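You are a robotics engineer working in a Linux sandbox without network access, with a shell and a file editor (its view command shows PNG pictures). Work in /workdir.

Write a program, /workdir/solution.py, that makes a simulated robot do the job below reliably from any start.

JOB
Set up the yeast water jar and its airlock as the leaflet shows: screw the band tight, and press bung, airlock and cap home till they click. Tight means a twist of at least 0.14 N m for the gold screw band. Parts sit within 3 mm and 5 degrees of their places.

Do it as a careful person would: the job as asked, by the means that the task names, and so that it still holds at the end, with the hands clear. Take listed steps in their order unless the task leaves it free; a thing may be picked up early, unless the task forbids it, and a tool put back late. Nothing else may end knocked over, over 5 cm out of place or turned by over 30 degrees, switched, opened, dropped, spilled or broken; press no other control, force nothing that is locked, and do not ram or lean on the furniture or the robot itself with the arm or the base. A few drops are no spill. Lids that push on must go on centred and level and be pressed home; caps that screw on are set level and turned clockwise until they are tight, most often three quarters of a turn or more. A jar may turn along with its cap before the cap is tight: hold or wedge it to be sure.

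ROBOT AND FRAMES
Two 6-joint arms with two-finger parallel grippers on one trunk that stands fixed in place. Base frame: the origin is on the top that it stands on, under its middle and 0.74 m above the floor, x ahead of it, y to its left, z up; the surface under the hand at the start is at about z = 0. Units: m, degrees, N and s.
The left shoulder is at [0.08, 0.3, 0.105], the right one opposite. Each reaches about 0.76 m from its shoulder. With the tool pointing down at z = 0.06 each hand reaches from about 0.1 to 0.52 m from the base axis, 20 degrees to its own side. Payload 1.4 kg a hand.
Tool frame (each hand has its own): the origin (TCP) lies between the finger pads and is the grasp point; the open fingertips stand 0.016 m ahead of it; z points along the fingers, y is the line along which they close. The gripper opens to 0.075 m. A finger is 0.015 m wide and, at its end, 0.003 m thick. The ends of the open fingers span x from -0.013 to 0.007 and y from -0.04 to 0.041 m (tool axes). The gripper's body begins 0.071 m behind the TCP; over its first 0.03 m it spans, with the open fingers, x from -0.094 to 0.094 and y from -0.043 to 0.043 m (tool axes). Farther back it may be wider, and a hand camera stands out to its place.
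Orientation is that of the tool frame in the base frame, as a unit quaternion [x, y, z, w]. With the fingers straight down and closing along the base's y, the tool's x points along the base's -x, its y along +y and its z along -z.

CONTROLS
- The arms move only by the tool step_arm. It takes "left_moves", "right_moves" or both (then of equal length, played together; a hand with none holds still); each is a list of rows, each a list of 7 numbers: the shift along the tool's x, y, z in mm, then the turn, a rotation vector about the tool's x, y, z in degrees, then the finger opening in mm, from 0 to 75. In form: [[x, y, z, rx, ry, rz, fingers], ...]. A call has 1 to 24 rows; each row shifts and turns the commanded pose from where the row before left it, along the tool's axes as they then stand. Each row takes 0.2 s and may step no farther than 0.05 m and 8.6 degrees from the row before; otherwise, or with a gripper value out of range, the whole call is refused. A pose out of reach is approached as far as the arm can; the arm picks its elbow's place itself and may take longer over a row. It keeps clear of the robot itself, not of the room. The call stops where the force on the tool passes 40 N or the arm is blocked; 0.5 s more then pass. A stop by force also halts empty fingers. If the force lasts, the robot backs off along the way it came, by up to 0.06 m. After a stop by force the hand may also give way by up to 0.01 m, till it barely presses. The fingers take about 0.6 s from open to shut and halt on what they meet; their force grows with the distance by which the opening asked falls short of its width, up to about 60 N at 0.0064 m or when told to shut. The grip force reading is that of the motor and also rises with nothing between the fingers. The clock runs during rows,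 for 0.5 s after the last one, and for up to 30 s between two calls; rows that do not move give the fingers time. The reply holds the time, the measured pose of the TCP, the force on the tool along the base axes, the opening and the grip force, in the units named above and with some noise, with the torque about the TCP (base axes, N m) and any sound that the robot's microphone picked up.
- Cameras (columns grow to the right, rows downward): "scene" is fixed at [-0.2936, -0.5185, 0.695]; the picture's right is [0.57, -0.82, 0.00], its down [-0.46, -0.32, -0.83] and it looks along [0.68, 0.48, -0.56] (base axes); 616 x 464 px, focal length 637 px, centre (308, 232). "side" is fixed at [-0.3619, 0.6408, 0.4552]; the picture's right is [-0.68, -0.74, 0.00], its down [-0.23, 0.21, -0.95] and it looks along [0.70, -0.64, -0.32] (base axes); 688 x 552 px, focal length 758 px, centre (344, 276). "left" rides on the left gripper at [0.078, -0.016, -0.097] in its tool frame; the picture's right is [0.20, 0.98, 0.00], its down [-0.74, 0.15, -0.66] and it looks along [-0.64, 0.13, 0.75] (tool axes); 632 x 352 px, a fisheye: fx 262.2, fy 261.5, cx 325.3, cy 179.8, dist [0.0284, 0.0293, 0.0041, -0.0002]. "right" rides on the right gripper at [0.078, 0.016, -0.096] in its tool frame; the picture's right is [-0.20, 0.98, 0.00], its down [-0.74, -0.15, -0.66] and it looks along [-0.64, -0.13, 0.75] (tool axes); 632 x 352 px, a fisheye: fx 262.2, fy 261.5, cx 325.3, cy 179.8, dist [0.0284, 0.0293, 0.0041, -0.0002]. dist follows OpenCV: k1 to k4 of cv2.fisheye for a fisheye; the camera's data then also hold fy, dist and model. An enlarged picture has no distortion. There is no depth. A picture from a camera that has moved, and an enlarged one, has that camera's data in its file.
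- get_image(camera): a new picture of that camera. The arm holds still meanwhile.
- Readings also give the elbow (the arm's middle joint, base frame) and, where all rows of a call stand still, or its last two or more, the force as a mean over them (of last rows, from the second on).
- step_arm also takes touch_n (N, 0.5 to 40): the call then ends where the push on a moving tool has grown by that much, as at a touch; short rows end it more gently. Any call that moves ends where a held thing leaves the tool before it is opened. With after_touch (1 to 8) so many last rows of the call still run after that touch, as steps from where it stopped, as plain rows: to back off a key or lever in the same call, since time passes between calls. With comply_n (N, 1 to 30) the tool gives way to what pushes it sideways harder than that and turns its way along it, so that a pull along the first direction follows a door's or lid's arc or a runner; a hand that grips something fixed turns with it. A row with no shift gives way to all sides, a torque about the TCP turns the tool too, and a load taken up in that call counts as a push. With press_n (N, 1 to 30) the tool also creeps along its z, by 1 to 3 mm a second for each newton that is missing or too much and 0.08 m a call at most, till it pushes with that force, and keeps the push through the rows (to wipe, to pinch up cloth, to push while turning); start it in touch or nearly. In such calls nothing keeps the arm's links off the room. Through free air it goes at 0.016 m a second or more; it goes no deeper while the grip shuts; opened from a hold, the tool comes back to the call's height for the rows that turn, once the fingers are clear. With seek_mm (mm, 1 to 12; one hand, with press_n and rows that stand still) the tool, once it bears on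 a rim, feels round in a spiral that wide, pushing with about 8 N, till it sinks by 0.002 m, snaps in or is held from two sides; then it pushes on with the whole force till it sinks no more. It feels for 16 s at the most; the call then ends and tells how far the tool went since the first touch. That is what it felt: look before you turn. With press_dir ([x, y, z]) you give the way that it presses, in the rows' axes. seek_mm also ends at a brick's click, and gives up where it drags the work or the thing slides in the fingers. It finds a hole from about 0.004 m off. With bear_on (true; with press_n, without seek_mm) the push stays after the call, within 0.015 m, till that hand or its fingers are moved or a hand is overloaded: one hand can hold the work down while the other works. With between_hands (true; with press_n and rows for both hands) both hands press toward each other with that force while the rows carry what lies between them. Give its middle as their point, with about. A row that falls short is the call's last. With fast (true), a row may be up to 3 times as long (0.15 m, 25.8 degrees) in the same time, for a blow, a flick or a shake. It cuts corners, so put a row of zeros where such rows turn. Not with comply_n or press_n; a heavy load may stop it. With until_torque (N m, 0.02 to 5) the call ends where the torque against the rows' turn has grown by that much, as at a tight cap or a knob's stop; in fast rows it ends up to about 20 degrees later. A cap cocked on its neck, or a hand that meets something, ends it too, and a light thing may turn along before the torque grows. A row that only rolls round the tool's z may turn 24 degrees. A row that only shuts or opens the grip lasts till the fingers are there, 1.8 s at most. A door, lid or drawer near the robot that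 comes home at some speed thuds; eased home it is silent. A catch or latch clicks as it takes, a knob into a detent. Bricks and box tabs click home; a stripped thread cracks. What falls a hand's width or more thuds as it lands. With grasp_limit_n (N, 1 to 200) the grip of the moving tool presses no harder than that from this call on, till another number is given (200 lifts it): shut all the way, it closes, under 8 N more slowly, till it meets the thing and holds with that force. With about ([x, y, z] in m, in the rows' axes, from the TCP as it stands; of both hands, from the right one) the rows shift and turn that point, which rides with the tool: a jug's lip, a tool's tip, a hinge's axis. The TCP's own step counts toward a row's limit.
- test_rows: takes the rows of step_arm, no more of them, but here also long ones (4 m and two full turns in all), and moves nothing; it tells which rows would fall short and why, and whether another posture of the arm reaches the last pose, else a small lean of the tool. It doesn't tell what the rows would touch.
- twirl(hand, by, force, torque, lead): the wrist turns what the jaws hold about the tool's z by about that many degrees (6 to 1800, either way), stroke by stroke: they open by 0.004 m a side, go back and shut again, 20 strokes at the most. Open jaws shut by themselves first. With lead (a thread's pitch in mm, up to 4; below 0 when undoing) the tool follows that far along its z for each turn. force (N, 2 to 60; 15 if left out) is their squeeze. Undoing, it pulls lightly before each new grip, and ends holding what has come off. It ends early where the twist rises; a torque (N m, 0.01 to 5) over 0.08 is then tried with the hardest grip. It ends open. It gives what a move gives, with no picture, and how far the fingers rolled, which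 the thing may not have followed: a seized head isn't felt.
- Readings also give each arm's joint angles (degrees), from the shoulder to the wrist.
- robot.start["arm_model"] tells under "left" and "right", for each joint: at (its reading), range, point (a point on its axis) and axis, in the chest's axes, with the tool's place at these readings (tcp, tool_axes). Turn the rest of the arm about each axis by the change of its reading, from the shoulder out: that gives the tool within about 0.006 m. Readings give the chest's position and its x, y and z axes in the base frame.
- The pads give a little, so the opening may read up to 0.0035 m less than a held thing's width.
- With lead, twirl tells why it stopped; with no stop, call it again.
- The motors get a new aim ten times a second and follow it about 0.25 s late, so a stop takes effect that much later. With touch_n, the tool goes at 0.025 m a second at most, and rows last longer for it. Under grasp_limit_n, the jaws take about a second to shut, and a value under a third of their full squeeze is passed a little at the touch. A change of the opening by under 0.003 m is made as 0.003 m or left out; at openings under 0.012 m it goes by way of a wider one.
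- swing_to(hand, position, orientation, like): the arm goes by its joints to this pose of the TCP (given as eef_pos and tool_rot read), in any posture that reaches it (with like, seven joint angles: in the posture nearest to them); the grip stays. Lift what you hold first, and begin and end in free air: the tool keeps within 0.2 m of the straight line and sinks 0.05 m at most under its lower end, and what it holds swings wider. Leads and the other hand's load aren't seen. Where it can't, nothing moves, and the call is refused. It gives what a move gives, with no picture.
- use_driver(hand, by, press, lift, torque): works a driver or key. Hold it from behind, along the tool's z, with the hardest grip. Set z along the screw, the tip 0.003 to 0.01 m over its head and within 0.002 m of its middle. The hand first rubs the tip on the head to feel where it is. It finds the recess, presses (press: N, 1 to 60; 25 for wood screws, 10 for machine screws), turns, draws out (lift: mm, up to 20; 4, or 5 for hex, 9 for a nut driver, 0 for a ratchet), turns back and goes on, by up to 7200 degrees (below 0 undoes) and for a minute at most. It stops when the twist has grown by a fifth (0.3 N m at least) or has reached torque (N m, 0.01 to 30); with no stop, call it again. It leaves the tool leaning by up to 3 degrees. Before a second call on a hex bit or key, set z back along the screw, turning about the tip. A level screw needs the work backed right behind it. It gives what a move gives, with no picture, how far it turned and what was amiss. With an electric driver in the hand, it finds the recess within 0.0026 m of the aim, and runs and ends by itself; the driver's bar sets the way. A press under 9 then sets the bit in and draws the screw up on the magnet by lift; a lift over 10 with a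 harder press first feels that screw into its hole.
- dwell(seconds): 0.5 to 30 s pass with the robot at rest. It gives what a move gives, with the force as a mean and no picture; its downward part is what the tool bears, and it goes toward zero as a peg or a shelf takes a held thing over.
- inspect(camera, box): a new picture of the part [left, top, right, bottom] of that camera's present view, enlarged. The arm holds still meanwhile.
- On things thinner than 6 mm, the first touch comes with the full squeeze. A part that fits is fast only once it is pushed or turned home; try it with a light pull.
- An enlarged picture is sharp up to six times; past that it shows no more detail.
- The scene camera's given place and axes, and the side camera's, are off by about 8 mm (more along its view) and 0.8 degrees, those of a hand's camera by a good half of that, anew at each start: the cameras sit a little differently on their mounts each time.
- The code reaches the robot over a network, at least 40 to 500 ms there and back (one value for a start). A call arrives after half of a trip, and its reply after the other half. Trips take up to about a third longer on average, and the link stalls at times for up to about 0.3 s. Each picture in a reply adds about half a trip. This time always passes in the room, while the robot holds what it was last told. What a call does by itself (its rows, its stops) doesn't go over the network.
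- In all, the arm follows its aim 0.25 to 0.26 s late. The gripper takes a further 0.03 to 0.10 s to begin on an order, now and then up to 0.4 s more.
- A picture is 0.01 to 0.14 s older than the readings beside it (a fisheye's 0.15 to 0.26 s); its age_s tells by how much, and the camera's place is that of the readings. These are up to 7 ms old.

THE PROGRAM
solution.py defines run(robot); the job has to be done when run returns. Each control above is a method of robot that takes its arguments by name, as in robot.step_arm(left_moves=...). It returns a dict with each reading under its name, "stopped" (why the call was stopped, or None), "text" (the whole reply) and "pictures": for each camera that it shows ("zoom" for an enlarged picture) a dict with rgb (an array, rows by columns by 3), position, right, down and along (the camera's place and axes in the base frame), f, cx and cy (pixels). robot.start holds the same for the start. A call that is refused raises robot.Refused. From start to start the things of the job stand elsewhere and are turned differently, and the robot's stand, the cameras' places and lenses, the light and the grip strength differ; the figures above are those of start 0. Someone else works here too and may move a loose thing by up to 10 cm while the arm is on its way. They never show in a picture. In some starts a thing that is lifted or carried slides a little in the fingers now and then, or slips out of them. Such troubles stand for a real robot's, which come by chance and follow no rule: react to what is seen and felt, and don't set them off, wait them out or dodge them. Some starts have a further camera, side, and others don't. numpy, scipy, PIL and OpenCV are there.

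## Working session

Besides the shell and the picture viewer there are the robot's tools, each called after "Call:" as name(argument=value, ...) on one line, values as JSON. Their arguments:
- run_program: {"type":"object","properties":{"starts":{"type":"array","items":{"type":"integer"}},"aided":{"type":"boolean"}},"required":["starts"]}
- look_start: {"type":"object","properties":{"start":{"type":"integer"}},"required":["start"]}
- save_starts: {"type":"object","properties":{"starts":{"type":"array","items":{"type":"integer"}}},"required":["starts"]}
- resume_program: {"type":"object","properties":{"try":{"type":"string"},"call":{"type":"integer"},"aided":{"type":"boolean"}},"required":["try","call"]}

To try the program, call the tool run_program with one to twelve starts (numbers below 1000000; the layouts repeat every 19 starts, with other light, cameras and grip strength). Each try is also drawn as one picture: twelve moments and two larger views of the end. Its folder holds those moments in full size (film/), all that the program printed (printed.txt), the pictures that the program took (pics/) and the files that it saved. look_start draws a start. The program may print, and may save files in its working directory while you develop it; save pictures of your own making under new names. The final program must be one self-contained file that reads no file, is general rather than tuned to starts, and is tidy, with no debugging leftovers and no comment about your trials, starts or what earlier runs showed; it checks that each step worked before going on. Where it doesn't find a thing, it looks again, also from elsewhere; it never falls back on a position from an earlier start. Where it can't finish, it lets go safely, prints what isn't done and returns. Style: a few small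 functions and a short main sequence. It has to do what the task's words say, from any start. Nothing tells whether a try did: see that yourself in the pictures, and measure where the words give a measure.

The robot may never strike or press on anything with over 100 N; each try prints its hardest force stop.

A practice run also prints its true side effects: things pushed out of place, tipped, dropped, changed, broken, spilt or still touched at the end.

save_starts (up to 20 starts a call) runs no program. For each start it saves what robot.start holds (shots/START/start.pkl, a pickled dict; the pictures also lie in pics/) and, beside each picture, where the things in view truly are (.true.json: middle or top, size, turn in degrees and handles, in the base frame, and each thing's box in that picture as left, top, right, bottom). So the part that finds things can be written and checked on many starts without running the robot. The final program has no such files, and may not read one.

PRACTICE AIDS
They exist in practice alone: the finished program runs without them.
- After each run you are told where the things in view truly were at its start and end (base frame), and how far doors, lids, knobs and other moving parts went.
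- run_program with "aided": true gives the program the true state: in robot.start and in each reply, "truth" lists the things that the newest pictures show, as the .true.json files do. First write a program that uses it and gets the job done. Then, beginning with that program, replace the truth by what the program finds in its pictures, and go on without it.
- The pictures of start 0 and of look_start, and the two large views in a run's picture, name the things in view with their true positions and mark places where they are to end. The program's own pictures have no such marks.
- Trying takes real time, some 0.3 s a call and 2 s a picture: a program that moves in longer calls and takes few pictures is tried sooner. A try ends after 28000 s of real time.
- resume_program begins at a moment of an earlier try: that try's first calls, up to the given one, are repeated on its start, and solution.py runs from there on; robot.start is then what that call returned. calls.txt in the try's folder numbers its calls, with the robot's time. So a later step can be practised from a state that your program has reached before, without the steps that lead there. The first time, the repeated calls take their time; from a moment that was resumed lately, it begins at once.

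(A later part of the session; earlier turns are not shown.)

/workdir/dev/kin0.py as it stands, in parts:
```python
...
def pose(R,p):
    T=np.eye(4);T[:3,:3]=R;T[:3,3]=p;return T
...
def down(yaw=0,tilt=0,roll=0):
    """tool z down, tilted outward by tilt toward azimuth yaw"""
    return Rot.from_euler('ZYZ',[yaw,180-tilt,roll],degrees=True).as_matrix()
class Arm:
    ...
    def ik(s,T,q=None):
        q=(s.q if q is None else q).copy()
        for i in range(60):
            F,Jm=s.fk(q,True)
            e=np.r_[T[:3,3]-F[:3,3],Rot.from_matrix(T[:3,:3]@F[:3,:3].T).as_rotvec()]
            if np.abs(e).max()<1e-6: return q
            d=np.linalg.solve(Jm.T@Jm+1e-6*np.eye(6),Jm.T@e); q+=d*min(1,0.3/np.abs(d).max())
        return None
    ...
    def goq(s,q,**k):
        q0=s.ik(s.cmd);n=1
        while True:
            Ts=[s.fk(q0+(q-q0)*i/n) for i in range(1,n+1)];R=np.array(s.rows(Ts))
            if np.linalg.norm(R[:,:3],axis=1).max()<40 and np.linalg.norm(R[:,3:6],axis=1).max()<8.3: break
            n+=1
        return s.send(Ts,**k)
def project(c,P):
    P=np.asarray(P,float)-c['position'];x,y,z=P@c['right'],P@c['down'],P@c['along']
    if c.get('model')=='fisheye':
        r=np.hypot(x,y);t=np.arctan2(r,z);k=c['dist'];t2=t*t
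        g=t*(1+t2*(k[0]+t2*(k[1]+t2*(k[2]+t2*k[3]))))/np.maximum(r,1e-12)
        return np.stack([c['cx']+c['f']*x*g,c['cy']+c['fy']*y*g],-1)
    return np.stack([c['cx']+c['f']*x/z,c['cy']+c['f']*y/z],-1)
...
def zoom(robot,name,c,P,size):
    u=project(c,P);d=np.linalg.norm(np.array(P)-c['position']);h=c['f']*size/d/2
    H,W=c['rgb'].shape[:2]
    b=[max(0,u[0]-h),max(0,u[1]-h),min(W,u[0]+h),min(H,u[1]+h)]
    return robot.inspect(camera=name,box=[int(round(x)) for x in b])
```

Call:
run_program(starts=[0], aided=true)

```text
start 0: the program ran to its end; ended at 74 s after 100 calls; force stops 0; side effects: none; picture: runs/004_start0/film.png
truly, at the start (base frame, m): blue jar stand middle [0.335, 0.037, 0.032], turned 177.0 degrees; yeast water jar middle [0.444, 0.188, 0.075], turned 178.0 degrees; green-rimmed raisin strainer middle [0.225, 0.233, 0.027], turned -21.0 degrees; white lid disc middle [0.31, 0.33, 0.022], turned -90.0 degrees; yellow float middle [0.25, -0.186, 0.03], turned -43.0 degrees; gold screw band middle [0.385, 0.278, 0.022], turned -8.0 degrees; rubber bung middle [0.212, 0.076, 0.024], turned -100.0 degrees; clear airlock middle [0.344, -0.156, 0.031], turned 12.0 degrees; blue vent cap middle [0.344, -0.229, 0.018], turned -39.0 degrees; airlock rest middle [0.41, -0.095, 0.023], turned -90.0 degrees; airlock board middle [0.37, 0.07, 0.006], turned -90.0 degrees; airlock leaflet middle [0.645, -0.17, 0.133], turned -90.0 degrees; napkin middle [0.548, -0.566, 0.026], its own corners [[0.475, -0.494, 0.001], [0.531, -0.618, 0.001], [0.5, -0.659, 0.01], [0.69, -0.5, 0.003]], 23% lying open; dark trug handle middle [0.425, 0.69, 0.008], turned -90.0 degrees; trug middle [0.593, 0.667, 0.065], turned -93.0 degrees
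truly, at the end (base frame, m): blue jar stand middle [0.335, 0.037, 0.032], turned 177.0 degrees; yeast water jar middle [0.444, 0.188, 0.075], turned 178.0 degrees; green-rimmed raisin strainer middle [0.225, 0.233, 0.027], turned -21.0 degrees; white lid disc middle [0.31, 0.33, 0.022], turned -90.0 degrees; yellow float middle [0.25, -0.186, 0.03], turned -43.0 degrees; gold screw band middle [0.385, 0.278, 0.022], turned -8.0 degrees; rubber bung middle [0.212, 0.076, 0.024], turned -100.0 degrees; clear airlock middle [0.442, -0.169, 0.031], turned 78.0 degrees; blue vent cap middle [0.344, -0.229, 0.018], turned -39.0 degrees; airlock rest middle [0.41, -0.095, 0.023], turned -90.0 degrees; airlock leaflet middle [0.645, -0.17, 0.133], turned -90.0 degrees; airlock board middle [0.37, 0.07, 0.006], turned -90.0 degrees; napkin middle [0.548, -0.566, 0.026], its own corners [[0.475, -0.494, 0.001], [0.531, -0.618, 0.001], [0.5, -0.659, 0.01], [0.69, -0.5, 0.003]], 23% lying open
skip gold screw band 80
skip gold screw band 15
skip white lid disc 80
skip white lid disc 30
skip white lid disc 15
skip green-rimmed raisin strainer 80
skip green-rimmed raisin strainer 55
skip green-rimmed raisin strainer 30
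skip green-rimmed raisin strainer 15
skip rubber bung 80
skip rubber bung 15
skip blue jar stand 80
skip blue jar stand 15
skip yeast water jar 80
skip clear airlock 80
skip airlock rest 80
```

```bash
cd /workdir; cat runs/004*/printed.txt; cat > dev/mont.py <<'E'
from PIL import Image, ImageDraw
import numpy as np
def mont(ims,path,cols=3,w=632,h=None,labels=None):
    ims=[Image.fromarray(np.asarray(i).astype(np.uint8)) if not isinstance(i,Image.Image) else i for i in ims]
    if h is None: h=max(int(i.size[1]*w/i.size[0]) for i in ims)
    M=Image.new('RGB',(cols*w,((len(ims)+cols-1)//cols)*h))
    for j,i in enumerate(ims):
        s=min(w/i.size[0],h/i.size[1]);i=i.convert('RGB').resize((int(i.size[0]*s),int(i.size[1]*s)),Image.LANCZOS)
        if labels: ImageDraw.Draw(i).text((3,3),str(labels[j]),fill=(255,255,0))
        M.paste(i,((j%cols)*w,(j//cols)*h))
    M.save(path)
E
python3 -c "
import sys;sys.path.insert(0,'dev')
from mont import *
import pickle,glob
o=pickle.load(open(glob.glob('runs/004*/views.pkl')[0],'rb'))
print([(i,x[0],x[1]) for i,x in enumerate(o)])
for k in range(0,len(o),9): mont([x[4]['rgb'] for x in o[k:k+9]],f'pics/v{k}.png',w=600,h=600,labels=[(k+i,x[0],x[1]) for i,x in enumerate(o[k:k+9])])
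"
```

```text
skip gold screw band 80
skip gold screw band 15
skip white lid disc 80
skip white lid disc 30
skip white lid disc 15
skip green-rimmed raisin strainer 80
skip green-rimmed raisin strainer 55
skip green-rimmed raisin strainer 30
skip green-rimmed raisin strainer 15
skip rubber bung 80
skip rubber bung 15
skip blue jar stand 80
skip blue jar stand 15
skip yeast water jar 80
skip clear airlock 80
skip airlock rest 80
[(0, 'gold screw band', 55), (1, 'gold screw band', 30), (2, 'white lid disc', 55), (3, 'rubber bung', 55), (4, 'rubber bung', 30), (5, 'blue jar stand', 55), (6, 'blue jar stand', 30), (7, 'yeast water jar', 55), (8, 'yeast water jar', 30), (9, 'yeast water jar', 15), (10, 'blue vent cap', 80), (11, 'blue vent cap', 55), (12, 'blue vent cap', 30), (13, 'blue vent cap', 15), (14, 'clear airlock', 55), (15, 'clear airlock', 30), (16, 'clear airlock', 15), (17, 'yellow float', 80), (18, 'yellow float', 55), (19, 'yellow float', 30), (20, 'yellow float', 15), (21, 'airlock rest', 55), (22, 'airlock rest', 30), (23, 'airlock rest', 15)]
```

View /workdir/pics/v0.png

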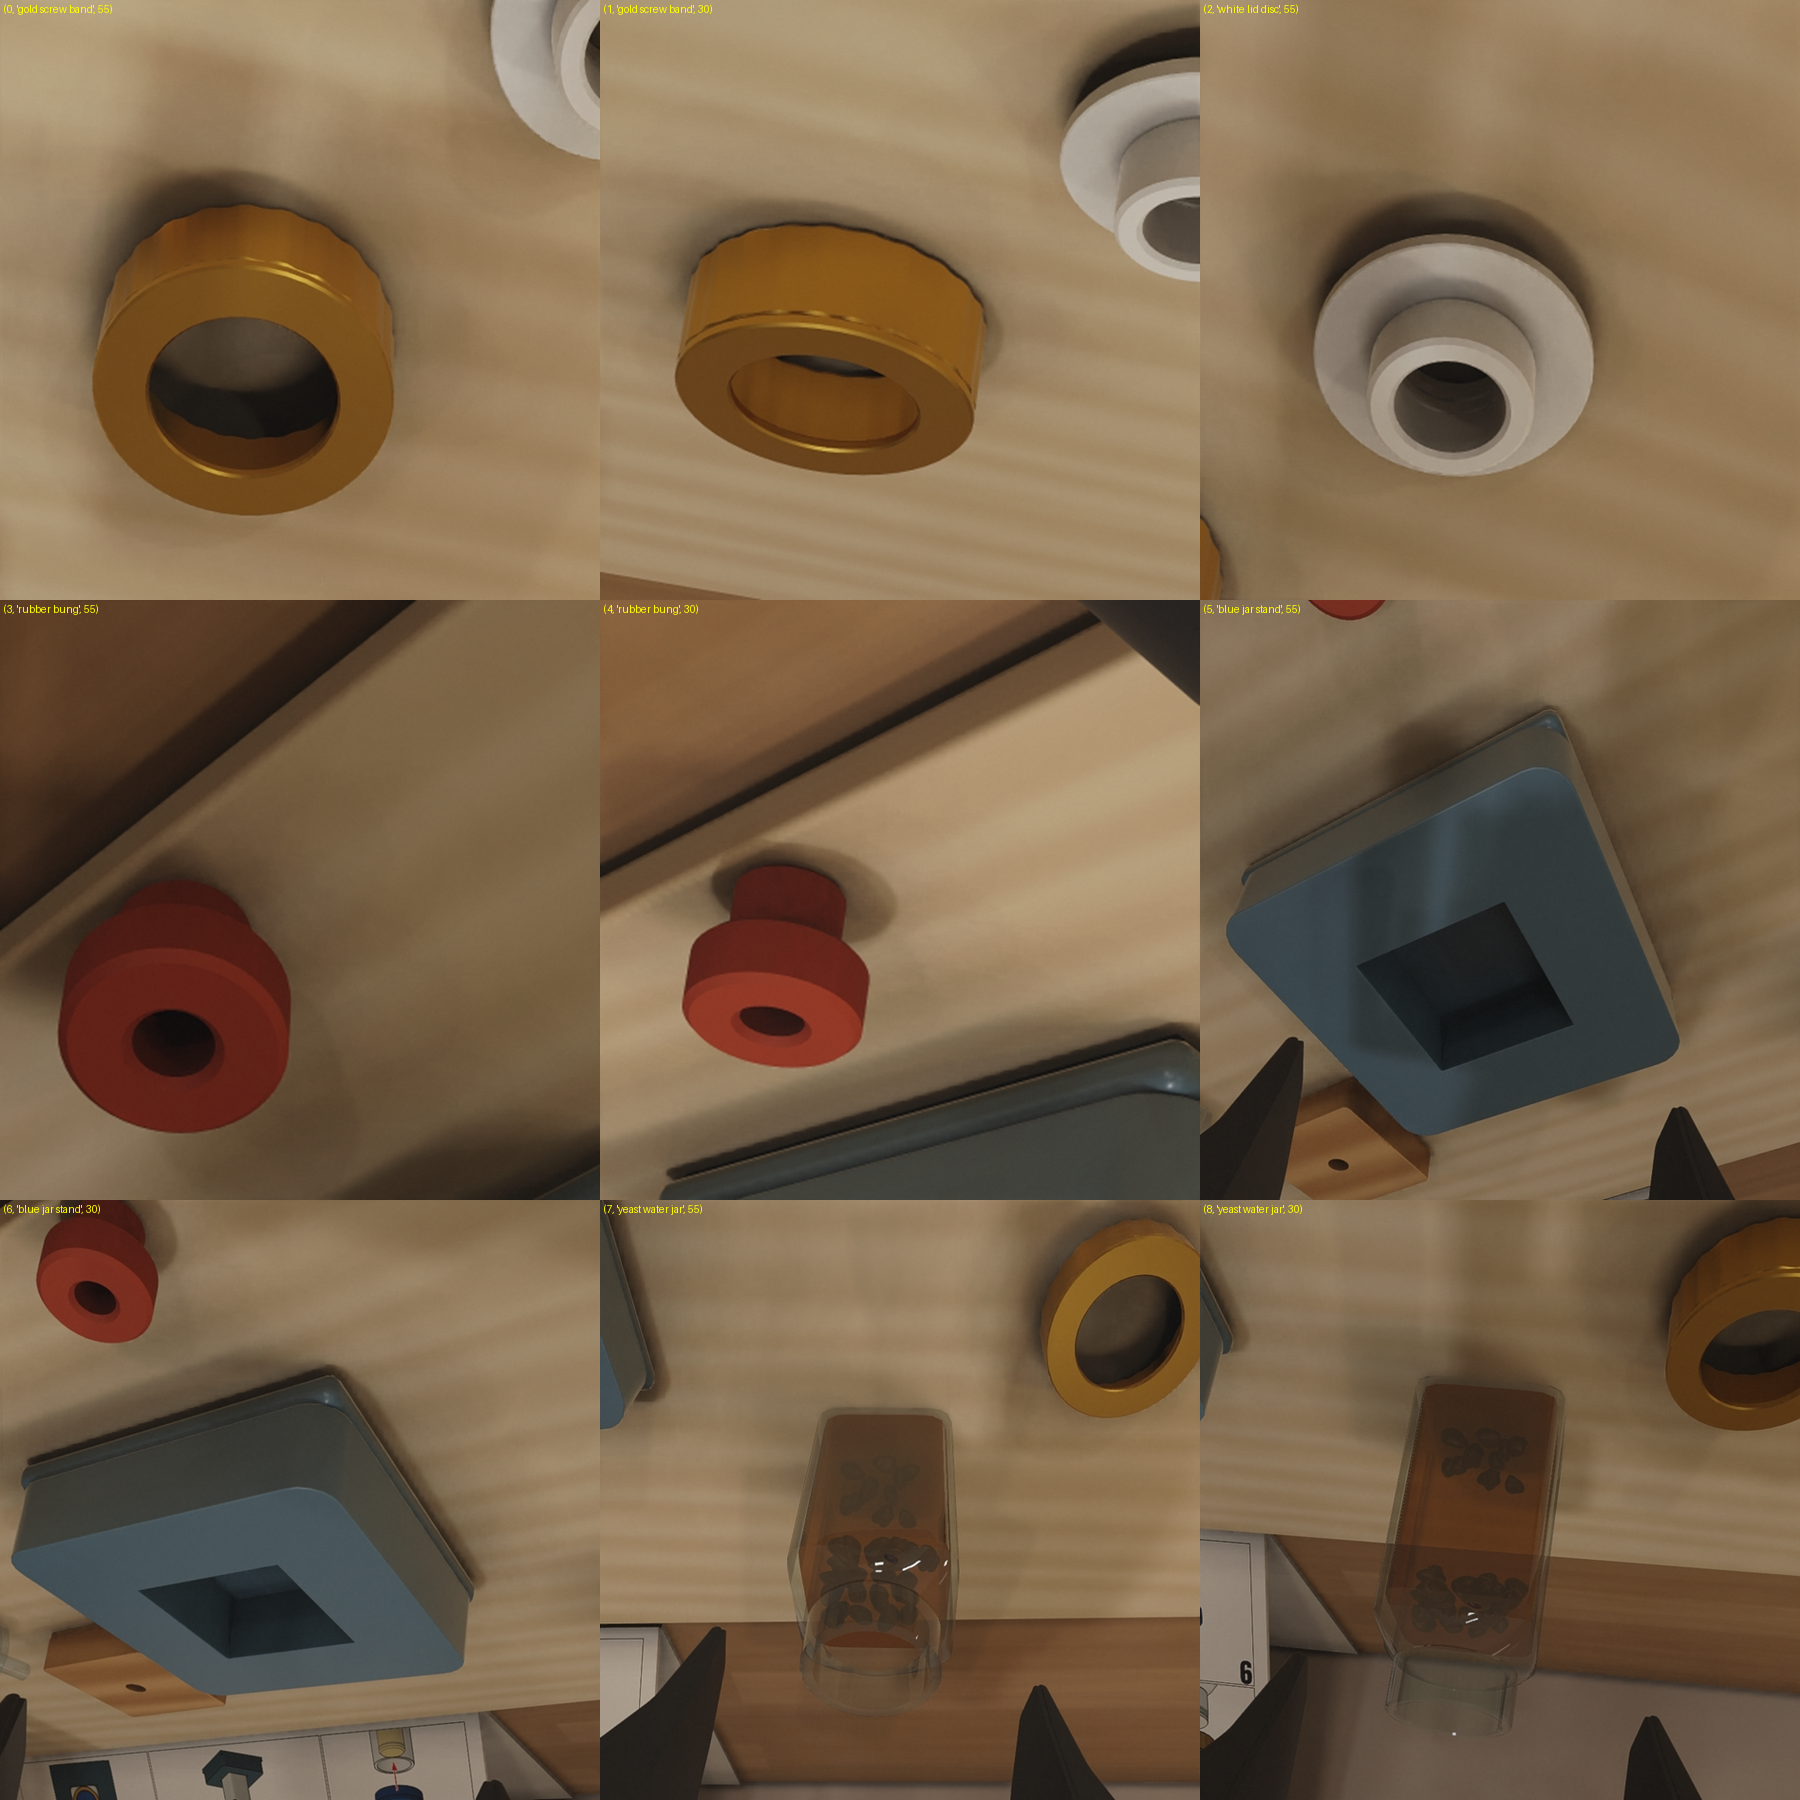

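View /workdir/pics/v9.png

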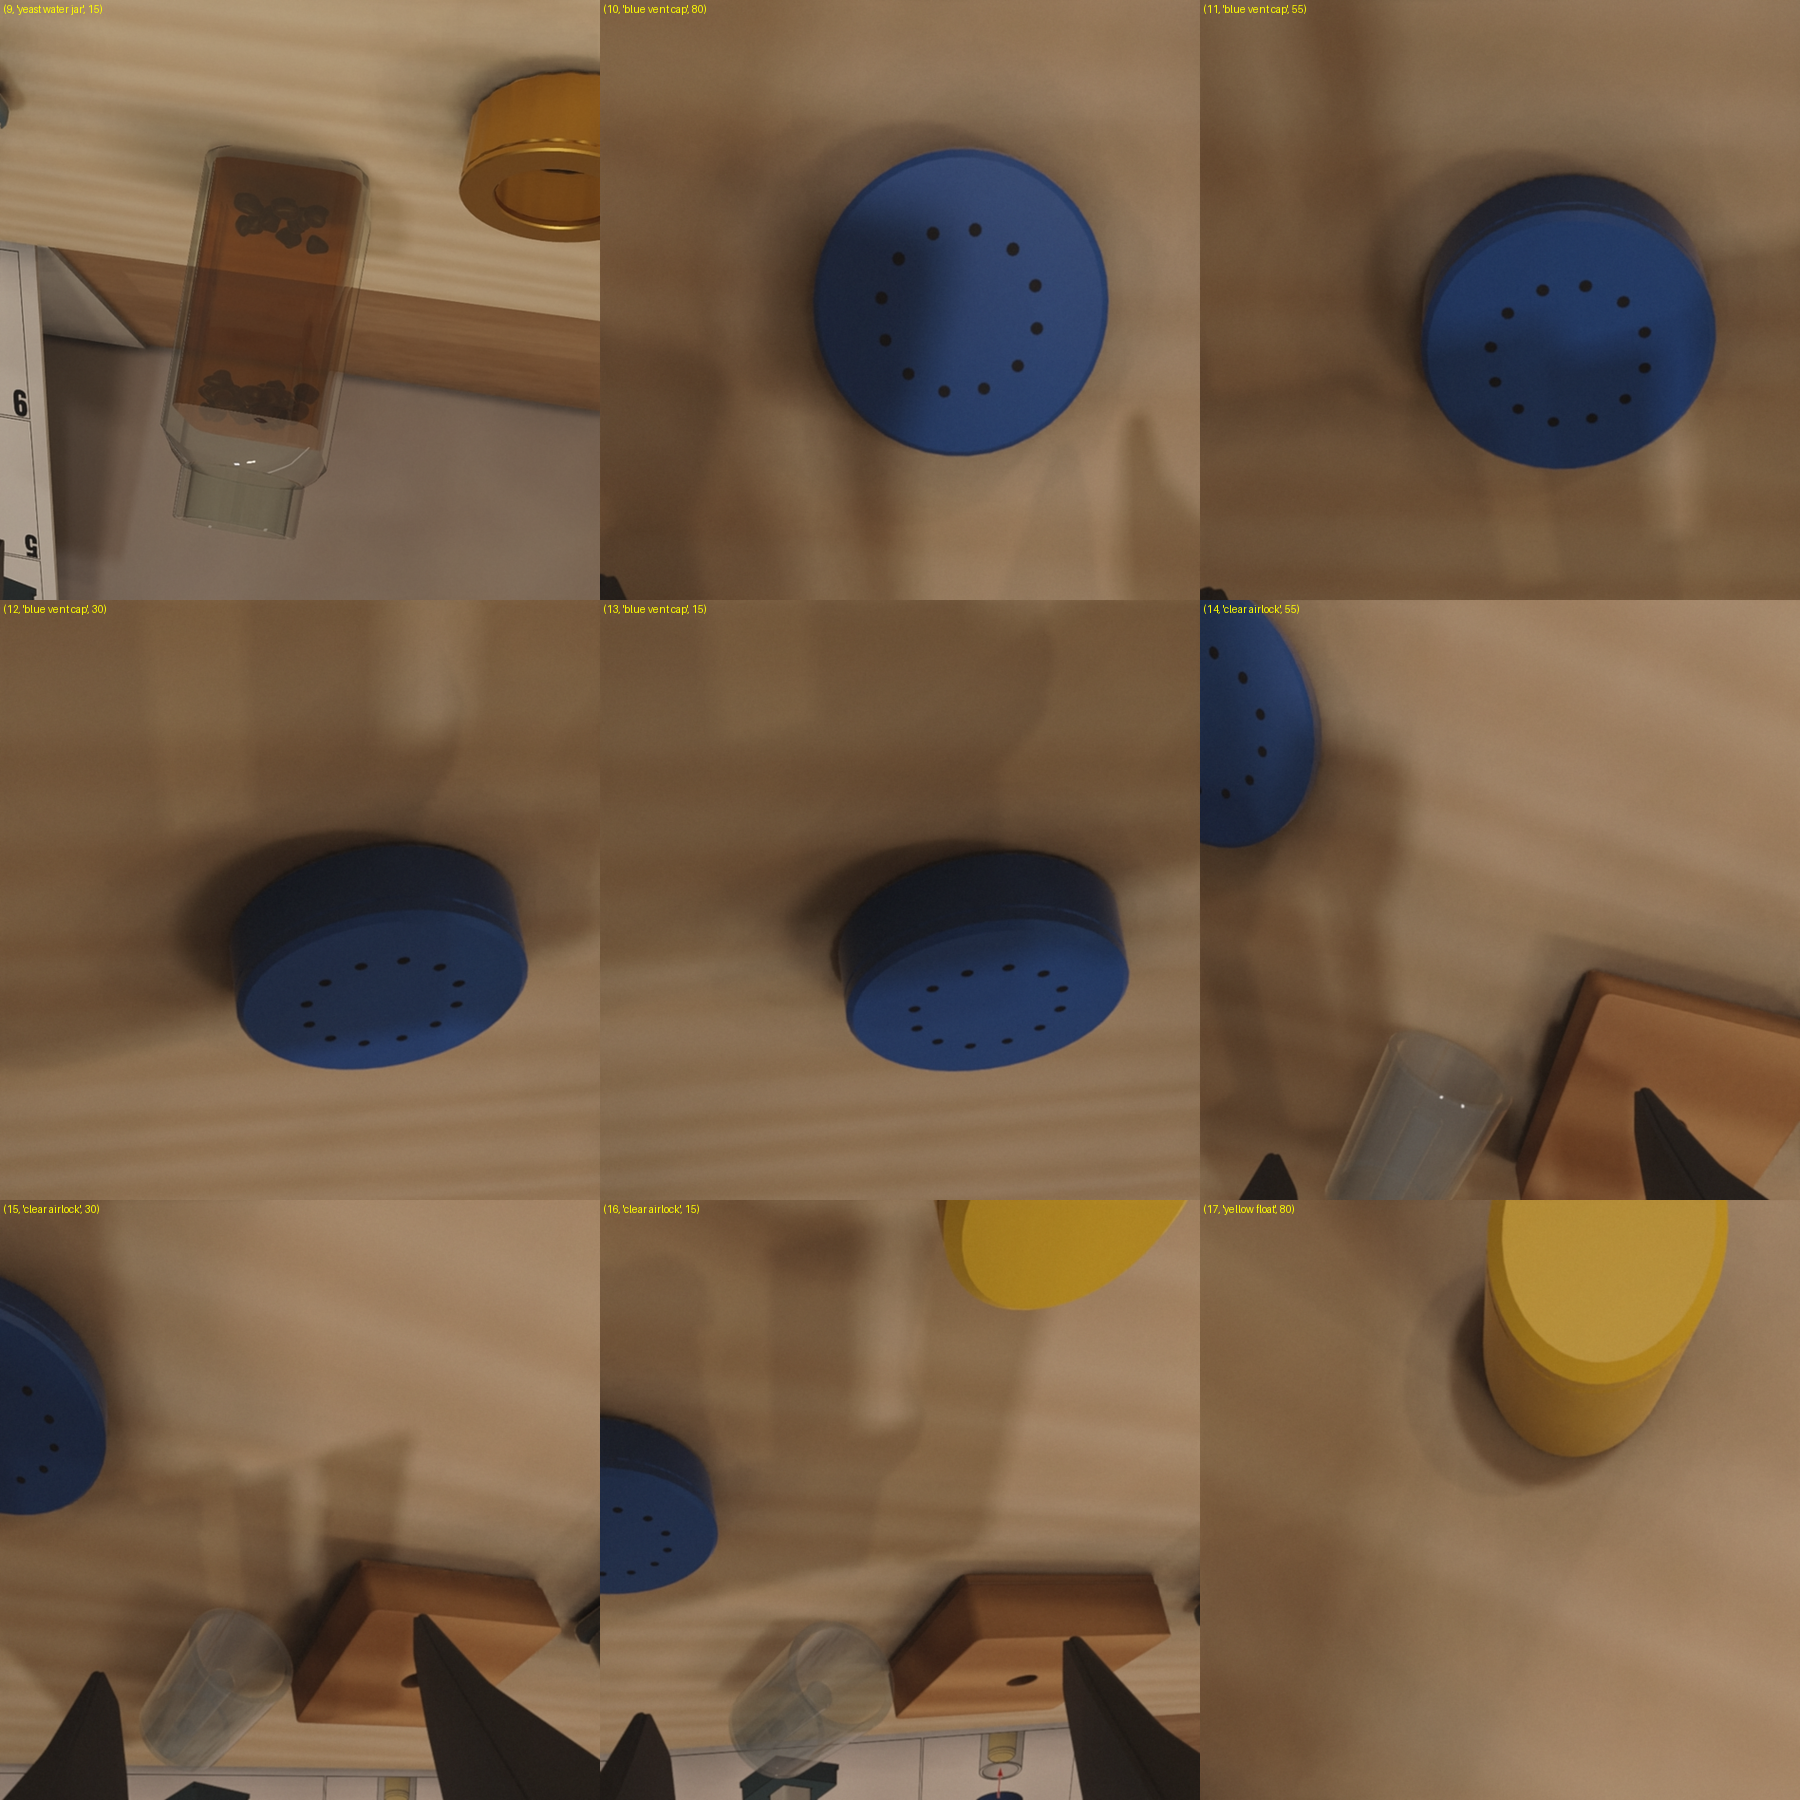

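```bash
cd /workdir; cat > solution.py <<'E'
import sys;sys.path.insert(0,'/workdir/dev')
from kin0 import *
def run(robot):
    th={t['name']:t for t in robot.start['truth']}
    out=[]
    for cam in ('scene','side'):
        c=robot.start['pictures'][cam]
        for n,t in th.items():
            if n in ('airlock board','airlock leaflet','napkin','trug','dark trug handle'): continue
            u=project(c,t['centre']);H,W=c['rgb'].shape[:2]
            if not(20<u[0]<W-20 and 20<u[1]<H-20): continue
            r=zoom(robot,cam,c,t['centre'],max(t['size'])*1.3+0.04)
            out.append((n,cam,None,c,r['pictures']['zoom']))
    a=Arm(robot,'right')
    a.goq(a.ik(pose(down(0,25),[0.3,a.pt[0][1],0.25])))
    q=a.ik(pose(down(20,75),[0.42,-0.17,0.26]),a.at);print(np.degrees(q))
    a.goq(q);robot.dwell(seconds=0.5)
    c=robot.get_image(camera='right')['pictures']['right']
    out.append(('leaf','right',a.r,c,c))
    for b in ([130,0,330,200],[300,0,500,200]):
        out.append(('leaf','right',a.r,c,robot.inspect(camera='right',box=b)['pictures']['zoom']))
    pickle.dump(out,open('views.pkl','wb'))
E
```

```text
(no output)
```

Call:
run_program(starts=[0], aided=true)

```text
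start 0: the program ran to its end; ended at 7 s after 26 calls; force stops 0; side effects: none; picture: runs/005_start0/film.png
truly, at the start (base frame, m): blue jar stand middle [0.335, 0.037, 0.032], turned 177.0 degrees; yeast water jar middle [0.444, 0.188, 0.075], turned 178.0 degrees; green-rimmed raisin strainer middle [0.225, 0.233, 0.027], turned -21.0 degrees; white lid disc middle [0.31, 0.33, 0.022], turned -90.0 degrees; yellow float middle [0.25, -0.186, 0.03], turned -43.0 degrees; gold screw band middle [0.385, 0.278, 0.022], turned -8.0 degrees; rubber bung middle [0.212, 0.076, 0.024], turned -100.0 degrees; clear airlock middle [0.344, -0.156, 0.031], turned 12.0 degrees; blue vent cap middle [0.344, -0.229, 0.018], turned -39.0 degrees; airlock rest middle [0.41, -0.095, 0.023], turned -90.0 degrees; airlock board middle [0.37, 0.07, 0.006], turned -90.0 degrees; airlock leaflet middle [0.645, -0.17, 0.133], turned -90.0 degrees; napkin middle [0.548, -0.566, 0.026], its own corners [[0.475, -0.494, 0.001], [0.531, -0.618, 0.001], [0.5, -0.659, 0.01], [0.69, -0.5, 0.003]], 23% lying open; dark trug handle middle [0.425, 0.69, 0.008], turned -90.0 degrees; trug middle [0.593, 0.667, 0.065], turned -93.0 degrees
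truly, at the end (base frame, m): blue jar stand middle [0.335, 0.037, 0.032], turned 177.0 degrees; yeast water jar middle [0.444, 0.188, 0.075], turned 178.0 degrees; green-rimmed raisin strainer middle [0.225, 0.233, 0.027], turned -21.0 degrees; white lid disc middle [0.31, 0.33, 0.022], turned -90.0 degrees; yellow float middle [0.25, -0.186, 0.03], turned -43.0 degrees; gold screw band middle [0.385, 0.278, 0.022], turned -8.0 degrees; rubber bung middle [0.212, 0.076, 0.024], turned -100.0 degrees; clear airlock middle [0.344, -0.156, 0.031], turned 12.0 degrees; blue vent cap middle [0.344, -0.229, 0.018], turned -39.0 degrees; airlock rest middle [0.41, -0.095, 0.023], turned -90.0 degrees; airlock board middle [0.37, 0.07, 0.006], turned -90.0 degrees; airlock leaflet middle [0.645, -0.17, 0.133], turned -90.0 degrees; dark trug handle middle [0.425, 0.69, 0.008], turned -90.0 degrees; trug middle [0.593, 0.667, 0.065], turned -93.0 degrees
[ 1.97694505e+01 -2.44902459e+01  1.23813955e+02  5.67326449e+00
  8.97728530e+01 -6.31044026e-02]
```

```bash
cd /workdir; cat runs/005*/printed.txt; python3 -c "
import sys;sys.path.insert(0,'dev')
from mont import *
import pickle,glob
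o=pickle.load(open(glob.glob('runs/005*/views.pkl')[0],'rb'))
print([(i,x[0],x[1]) for i,x in enumerate(o)])
for k in range(0,len(o),12): mont([x[4]['rgb'] for x in o[k:k+12]],f'pics/w{k}.png',cols=4,w=500,h=500,labels=[(k+i,x[0],x[1]) for i,x in enumerate(o[k:k+12])])
"
```

```text
[ 1.97694505e+01 -2.44902459e+01  1.23813955e+02  5.67326449e+00
  8.97728530e+01 -6.31044026e-02]
[(0, 'blue jar stand', 'scene'), (1, 'yeast water jar', 'scene'), (2, 'green-rimmed raisin strainer', 'scene'), (3, 'white lid disc', 'scene'), (4, 'yellow float', 'scene'), (5, 'gold screw band', 'scene'), (6, 'rubber bung', 'scene'), (7, 'clear airlock', 'scene'), (8, 'blue vent cap', 'scene'), (9, 'airlock rest', 'scene'), (10, 'blue jar stand', 'side'), (11, 'yeast water jar', 'side'), (12, 'green-rimmed raisin strainer', 'side'), (13, 'white lid disc', 'side'), (14, 'yellow float', 'side'), (15, 'gold screw band', 'side'), (16, 'rubber bung', 'side'), (17, 'clear airlock', 'side'), (18, 'blue vent cap', 'side'), (19, 'airlock rest', 'side'), (20, 'leaf', 'right'), (21, 'leaf', 'right'), (22, 'leaf', 'right')]
```

View /workdir/pics/w12.png

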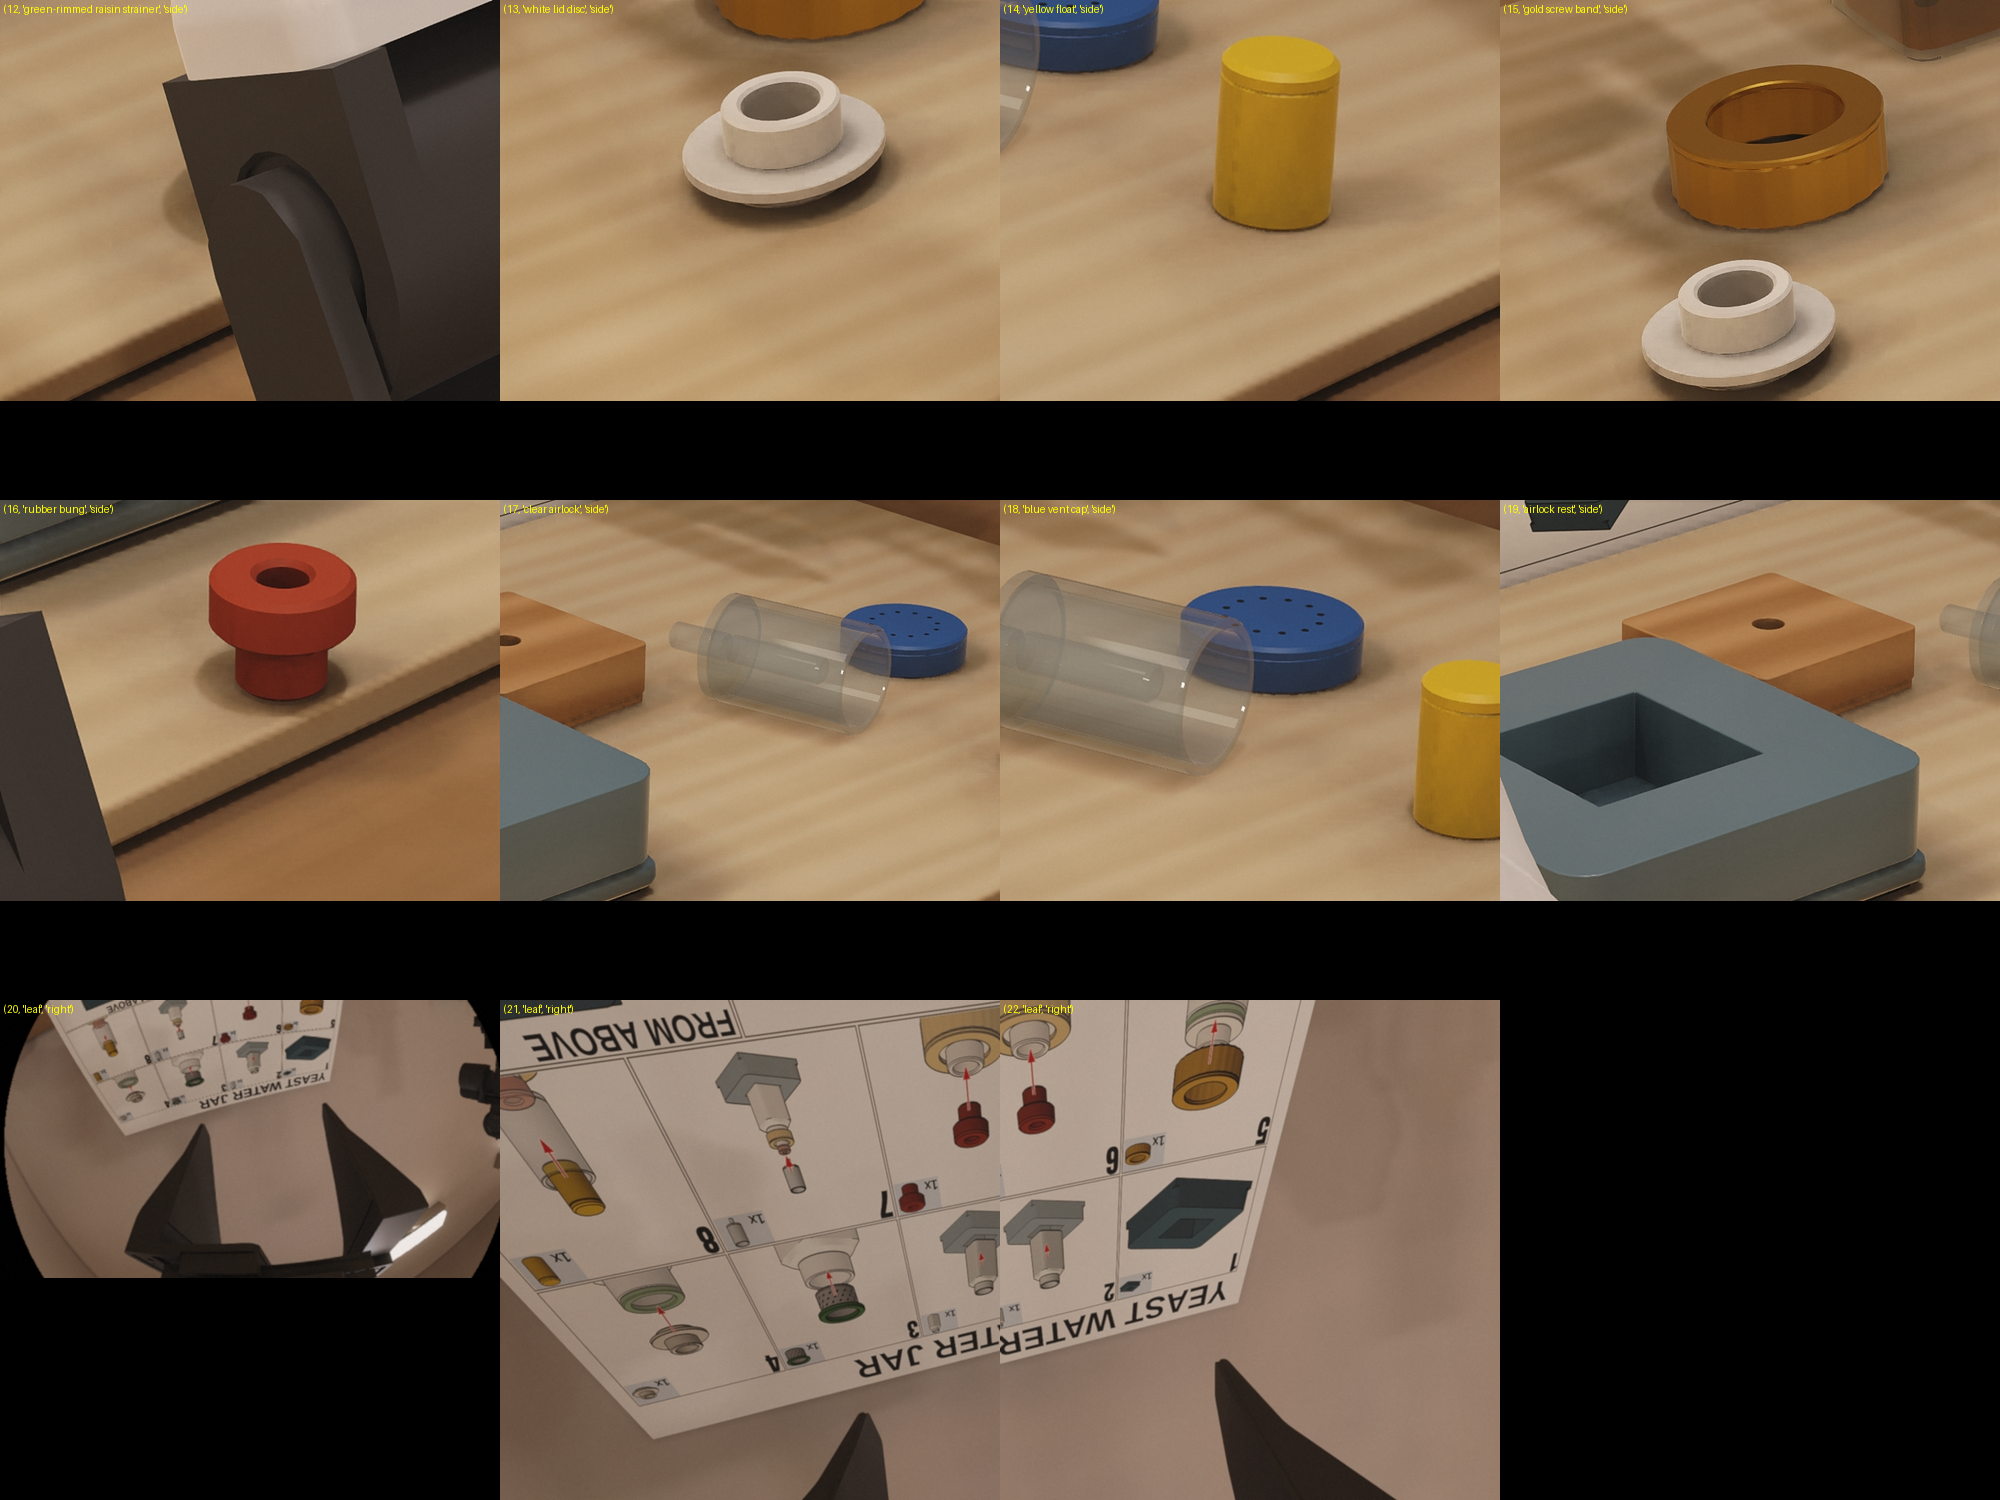

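```bash
cd /workdir; python3 -c "
import sys;sys.path.insert(0,'dev')
from mont import *
import pickle,glob
o=pickle.load(open(glob.glob('runs/005*/views.pkl')[0],'rb'))
p=pickle.load(open(glob.glob('runs/004*/views.pkl')[0],'rb'))
s=[o[0],o[1],o[2],o[7],o[11],p[21]]
mont([x[4]['rgb'] for x in s],f'pics/w.png',cols=3,w=616,h=552)
"
```

```text
(no output)
```

View /workdir/pics/w.png

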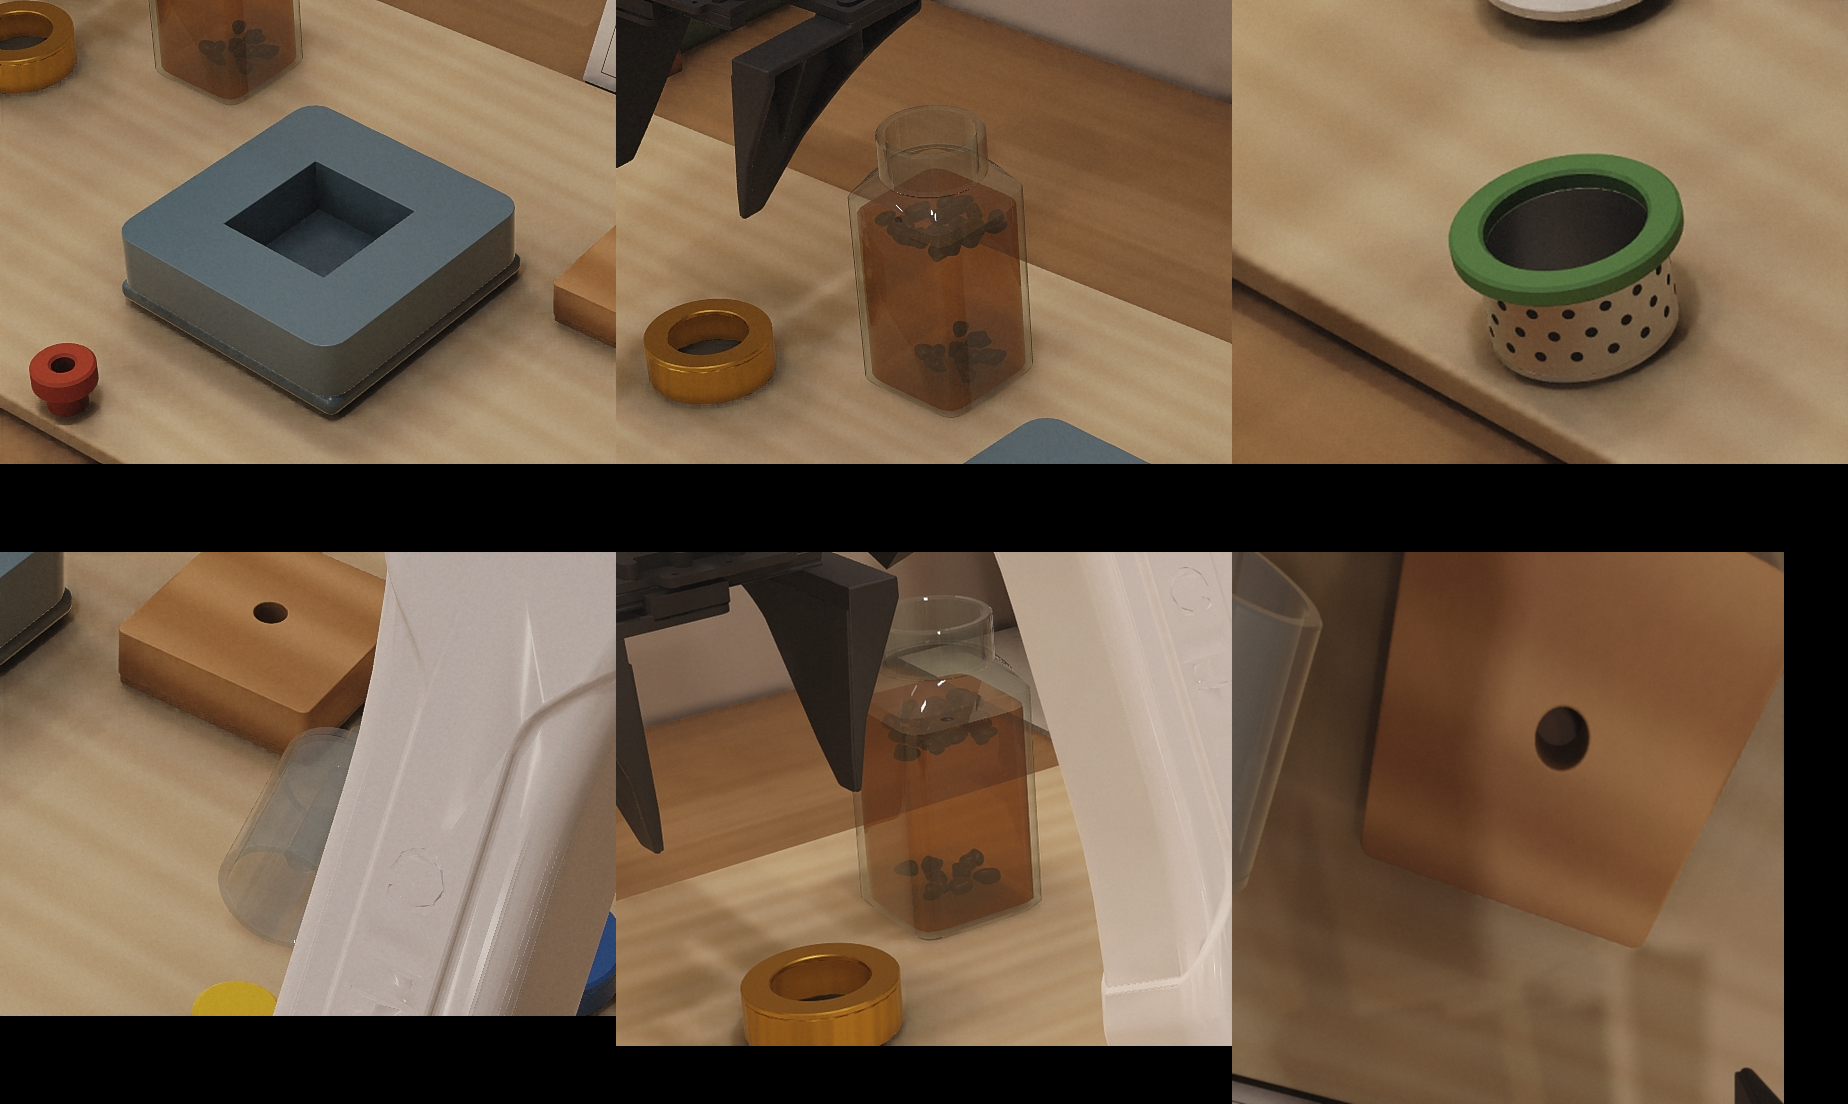

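```bash
cd /workdir; python3 -c "
import sys;sys.path.insert(0,'dev')
from mont import *
mont([Image.open(f'shots/{s}/pics/000_scene.png') for s in range(6,19)],'pics/m.png',cols=4,w=500,labels=list(range(6,19)))
"
```

```text
(no output)
```

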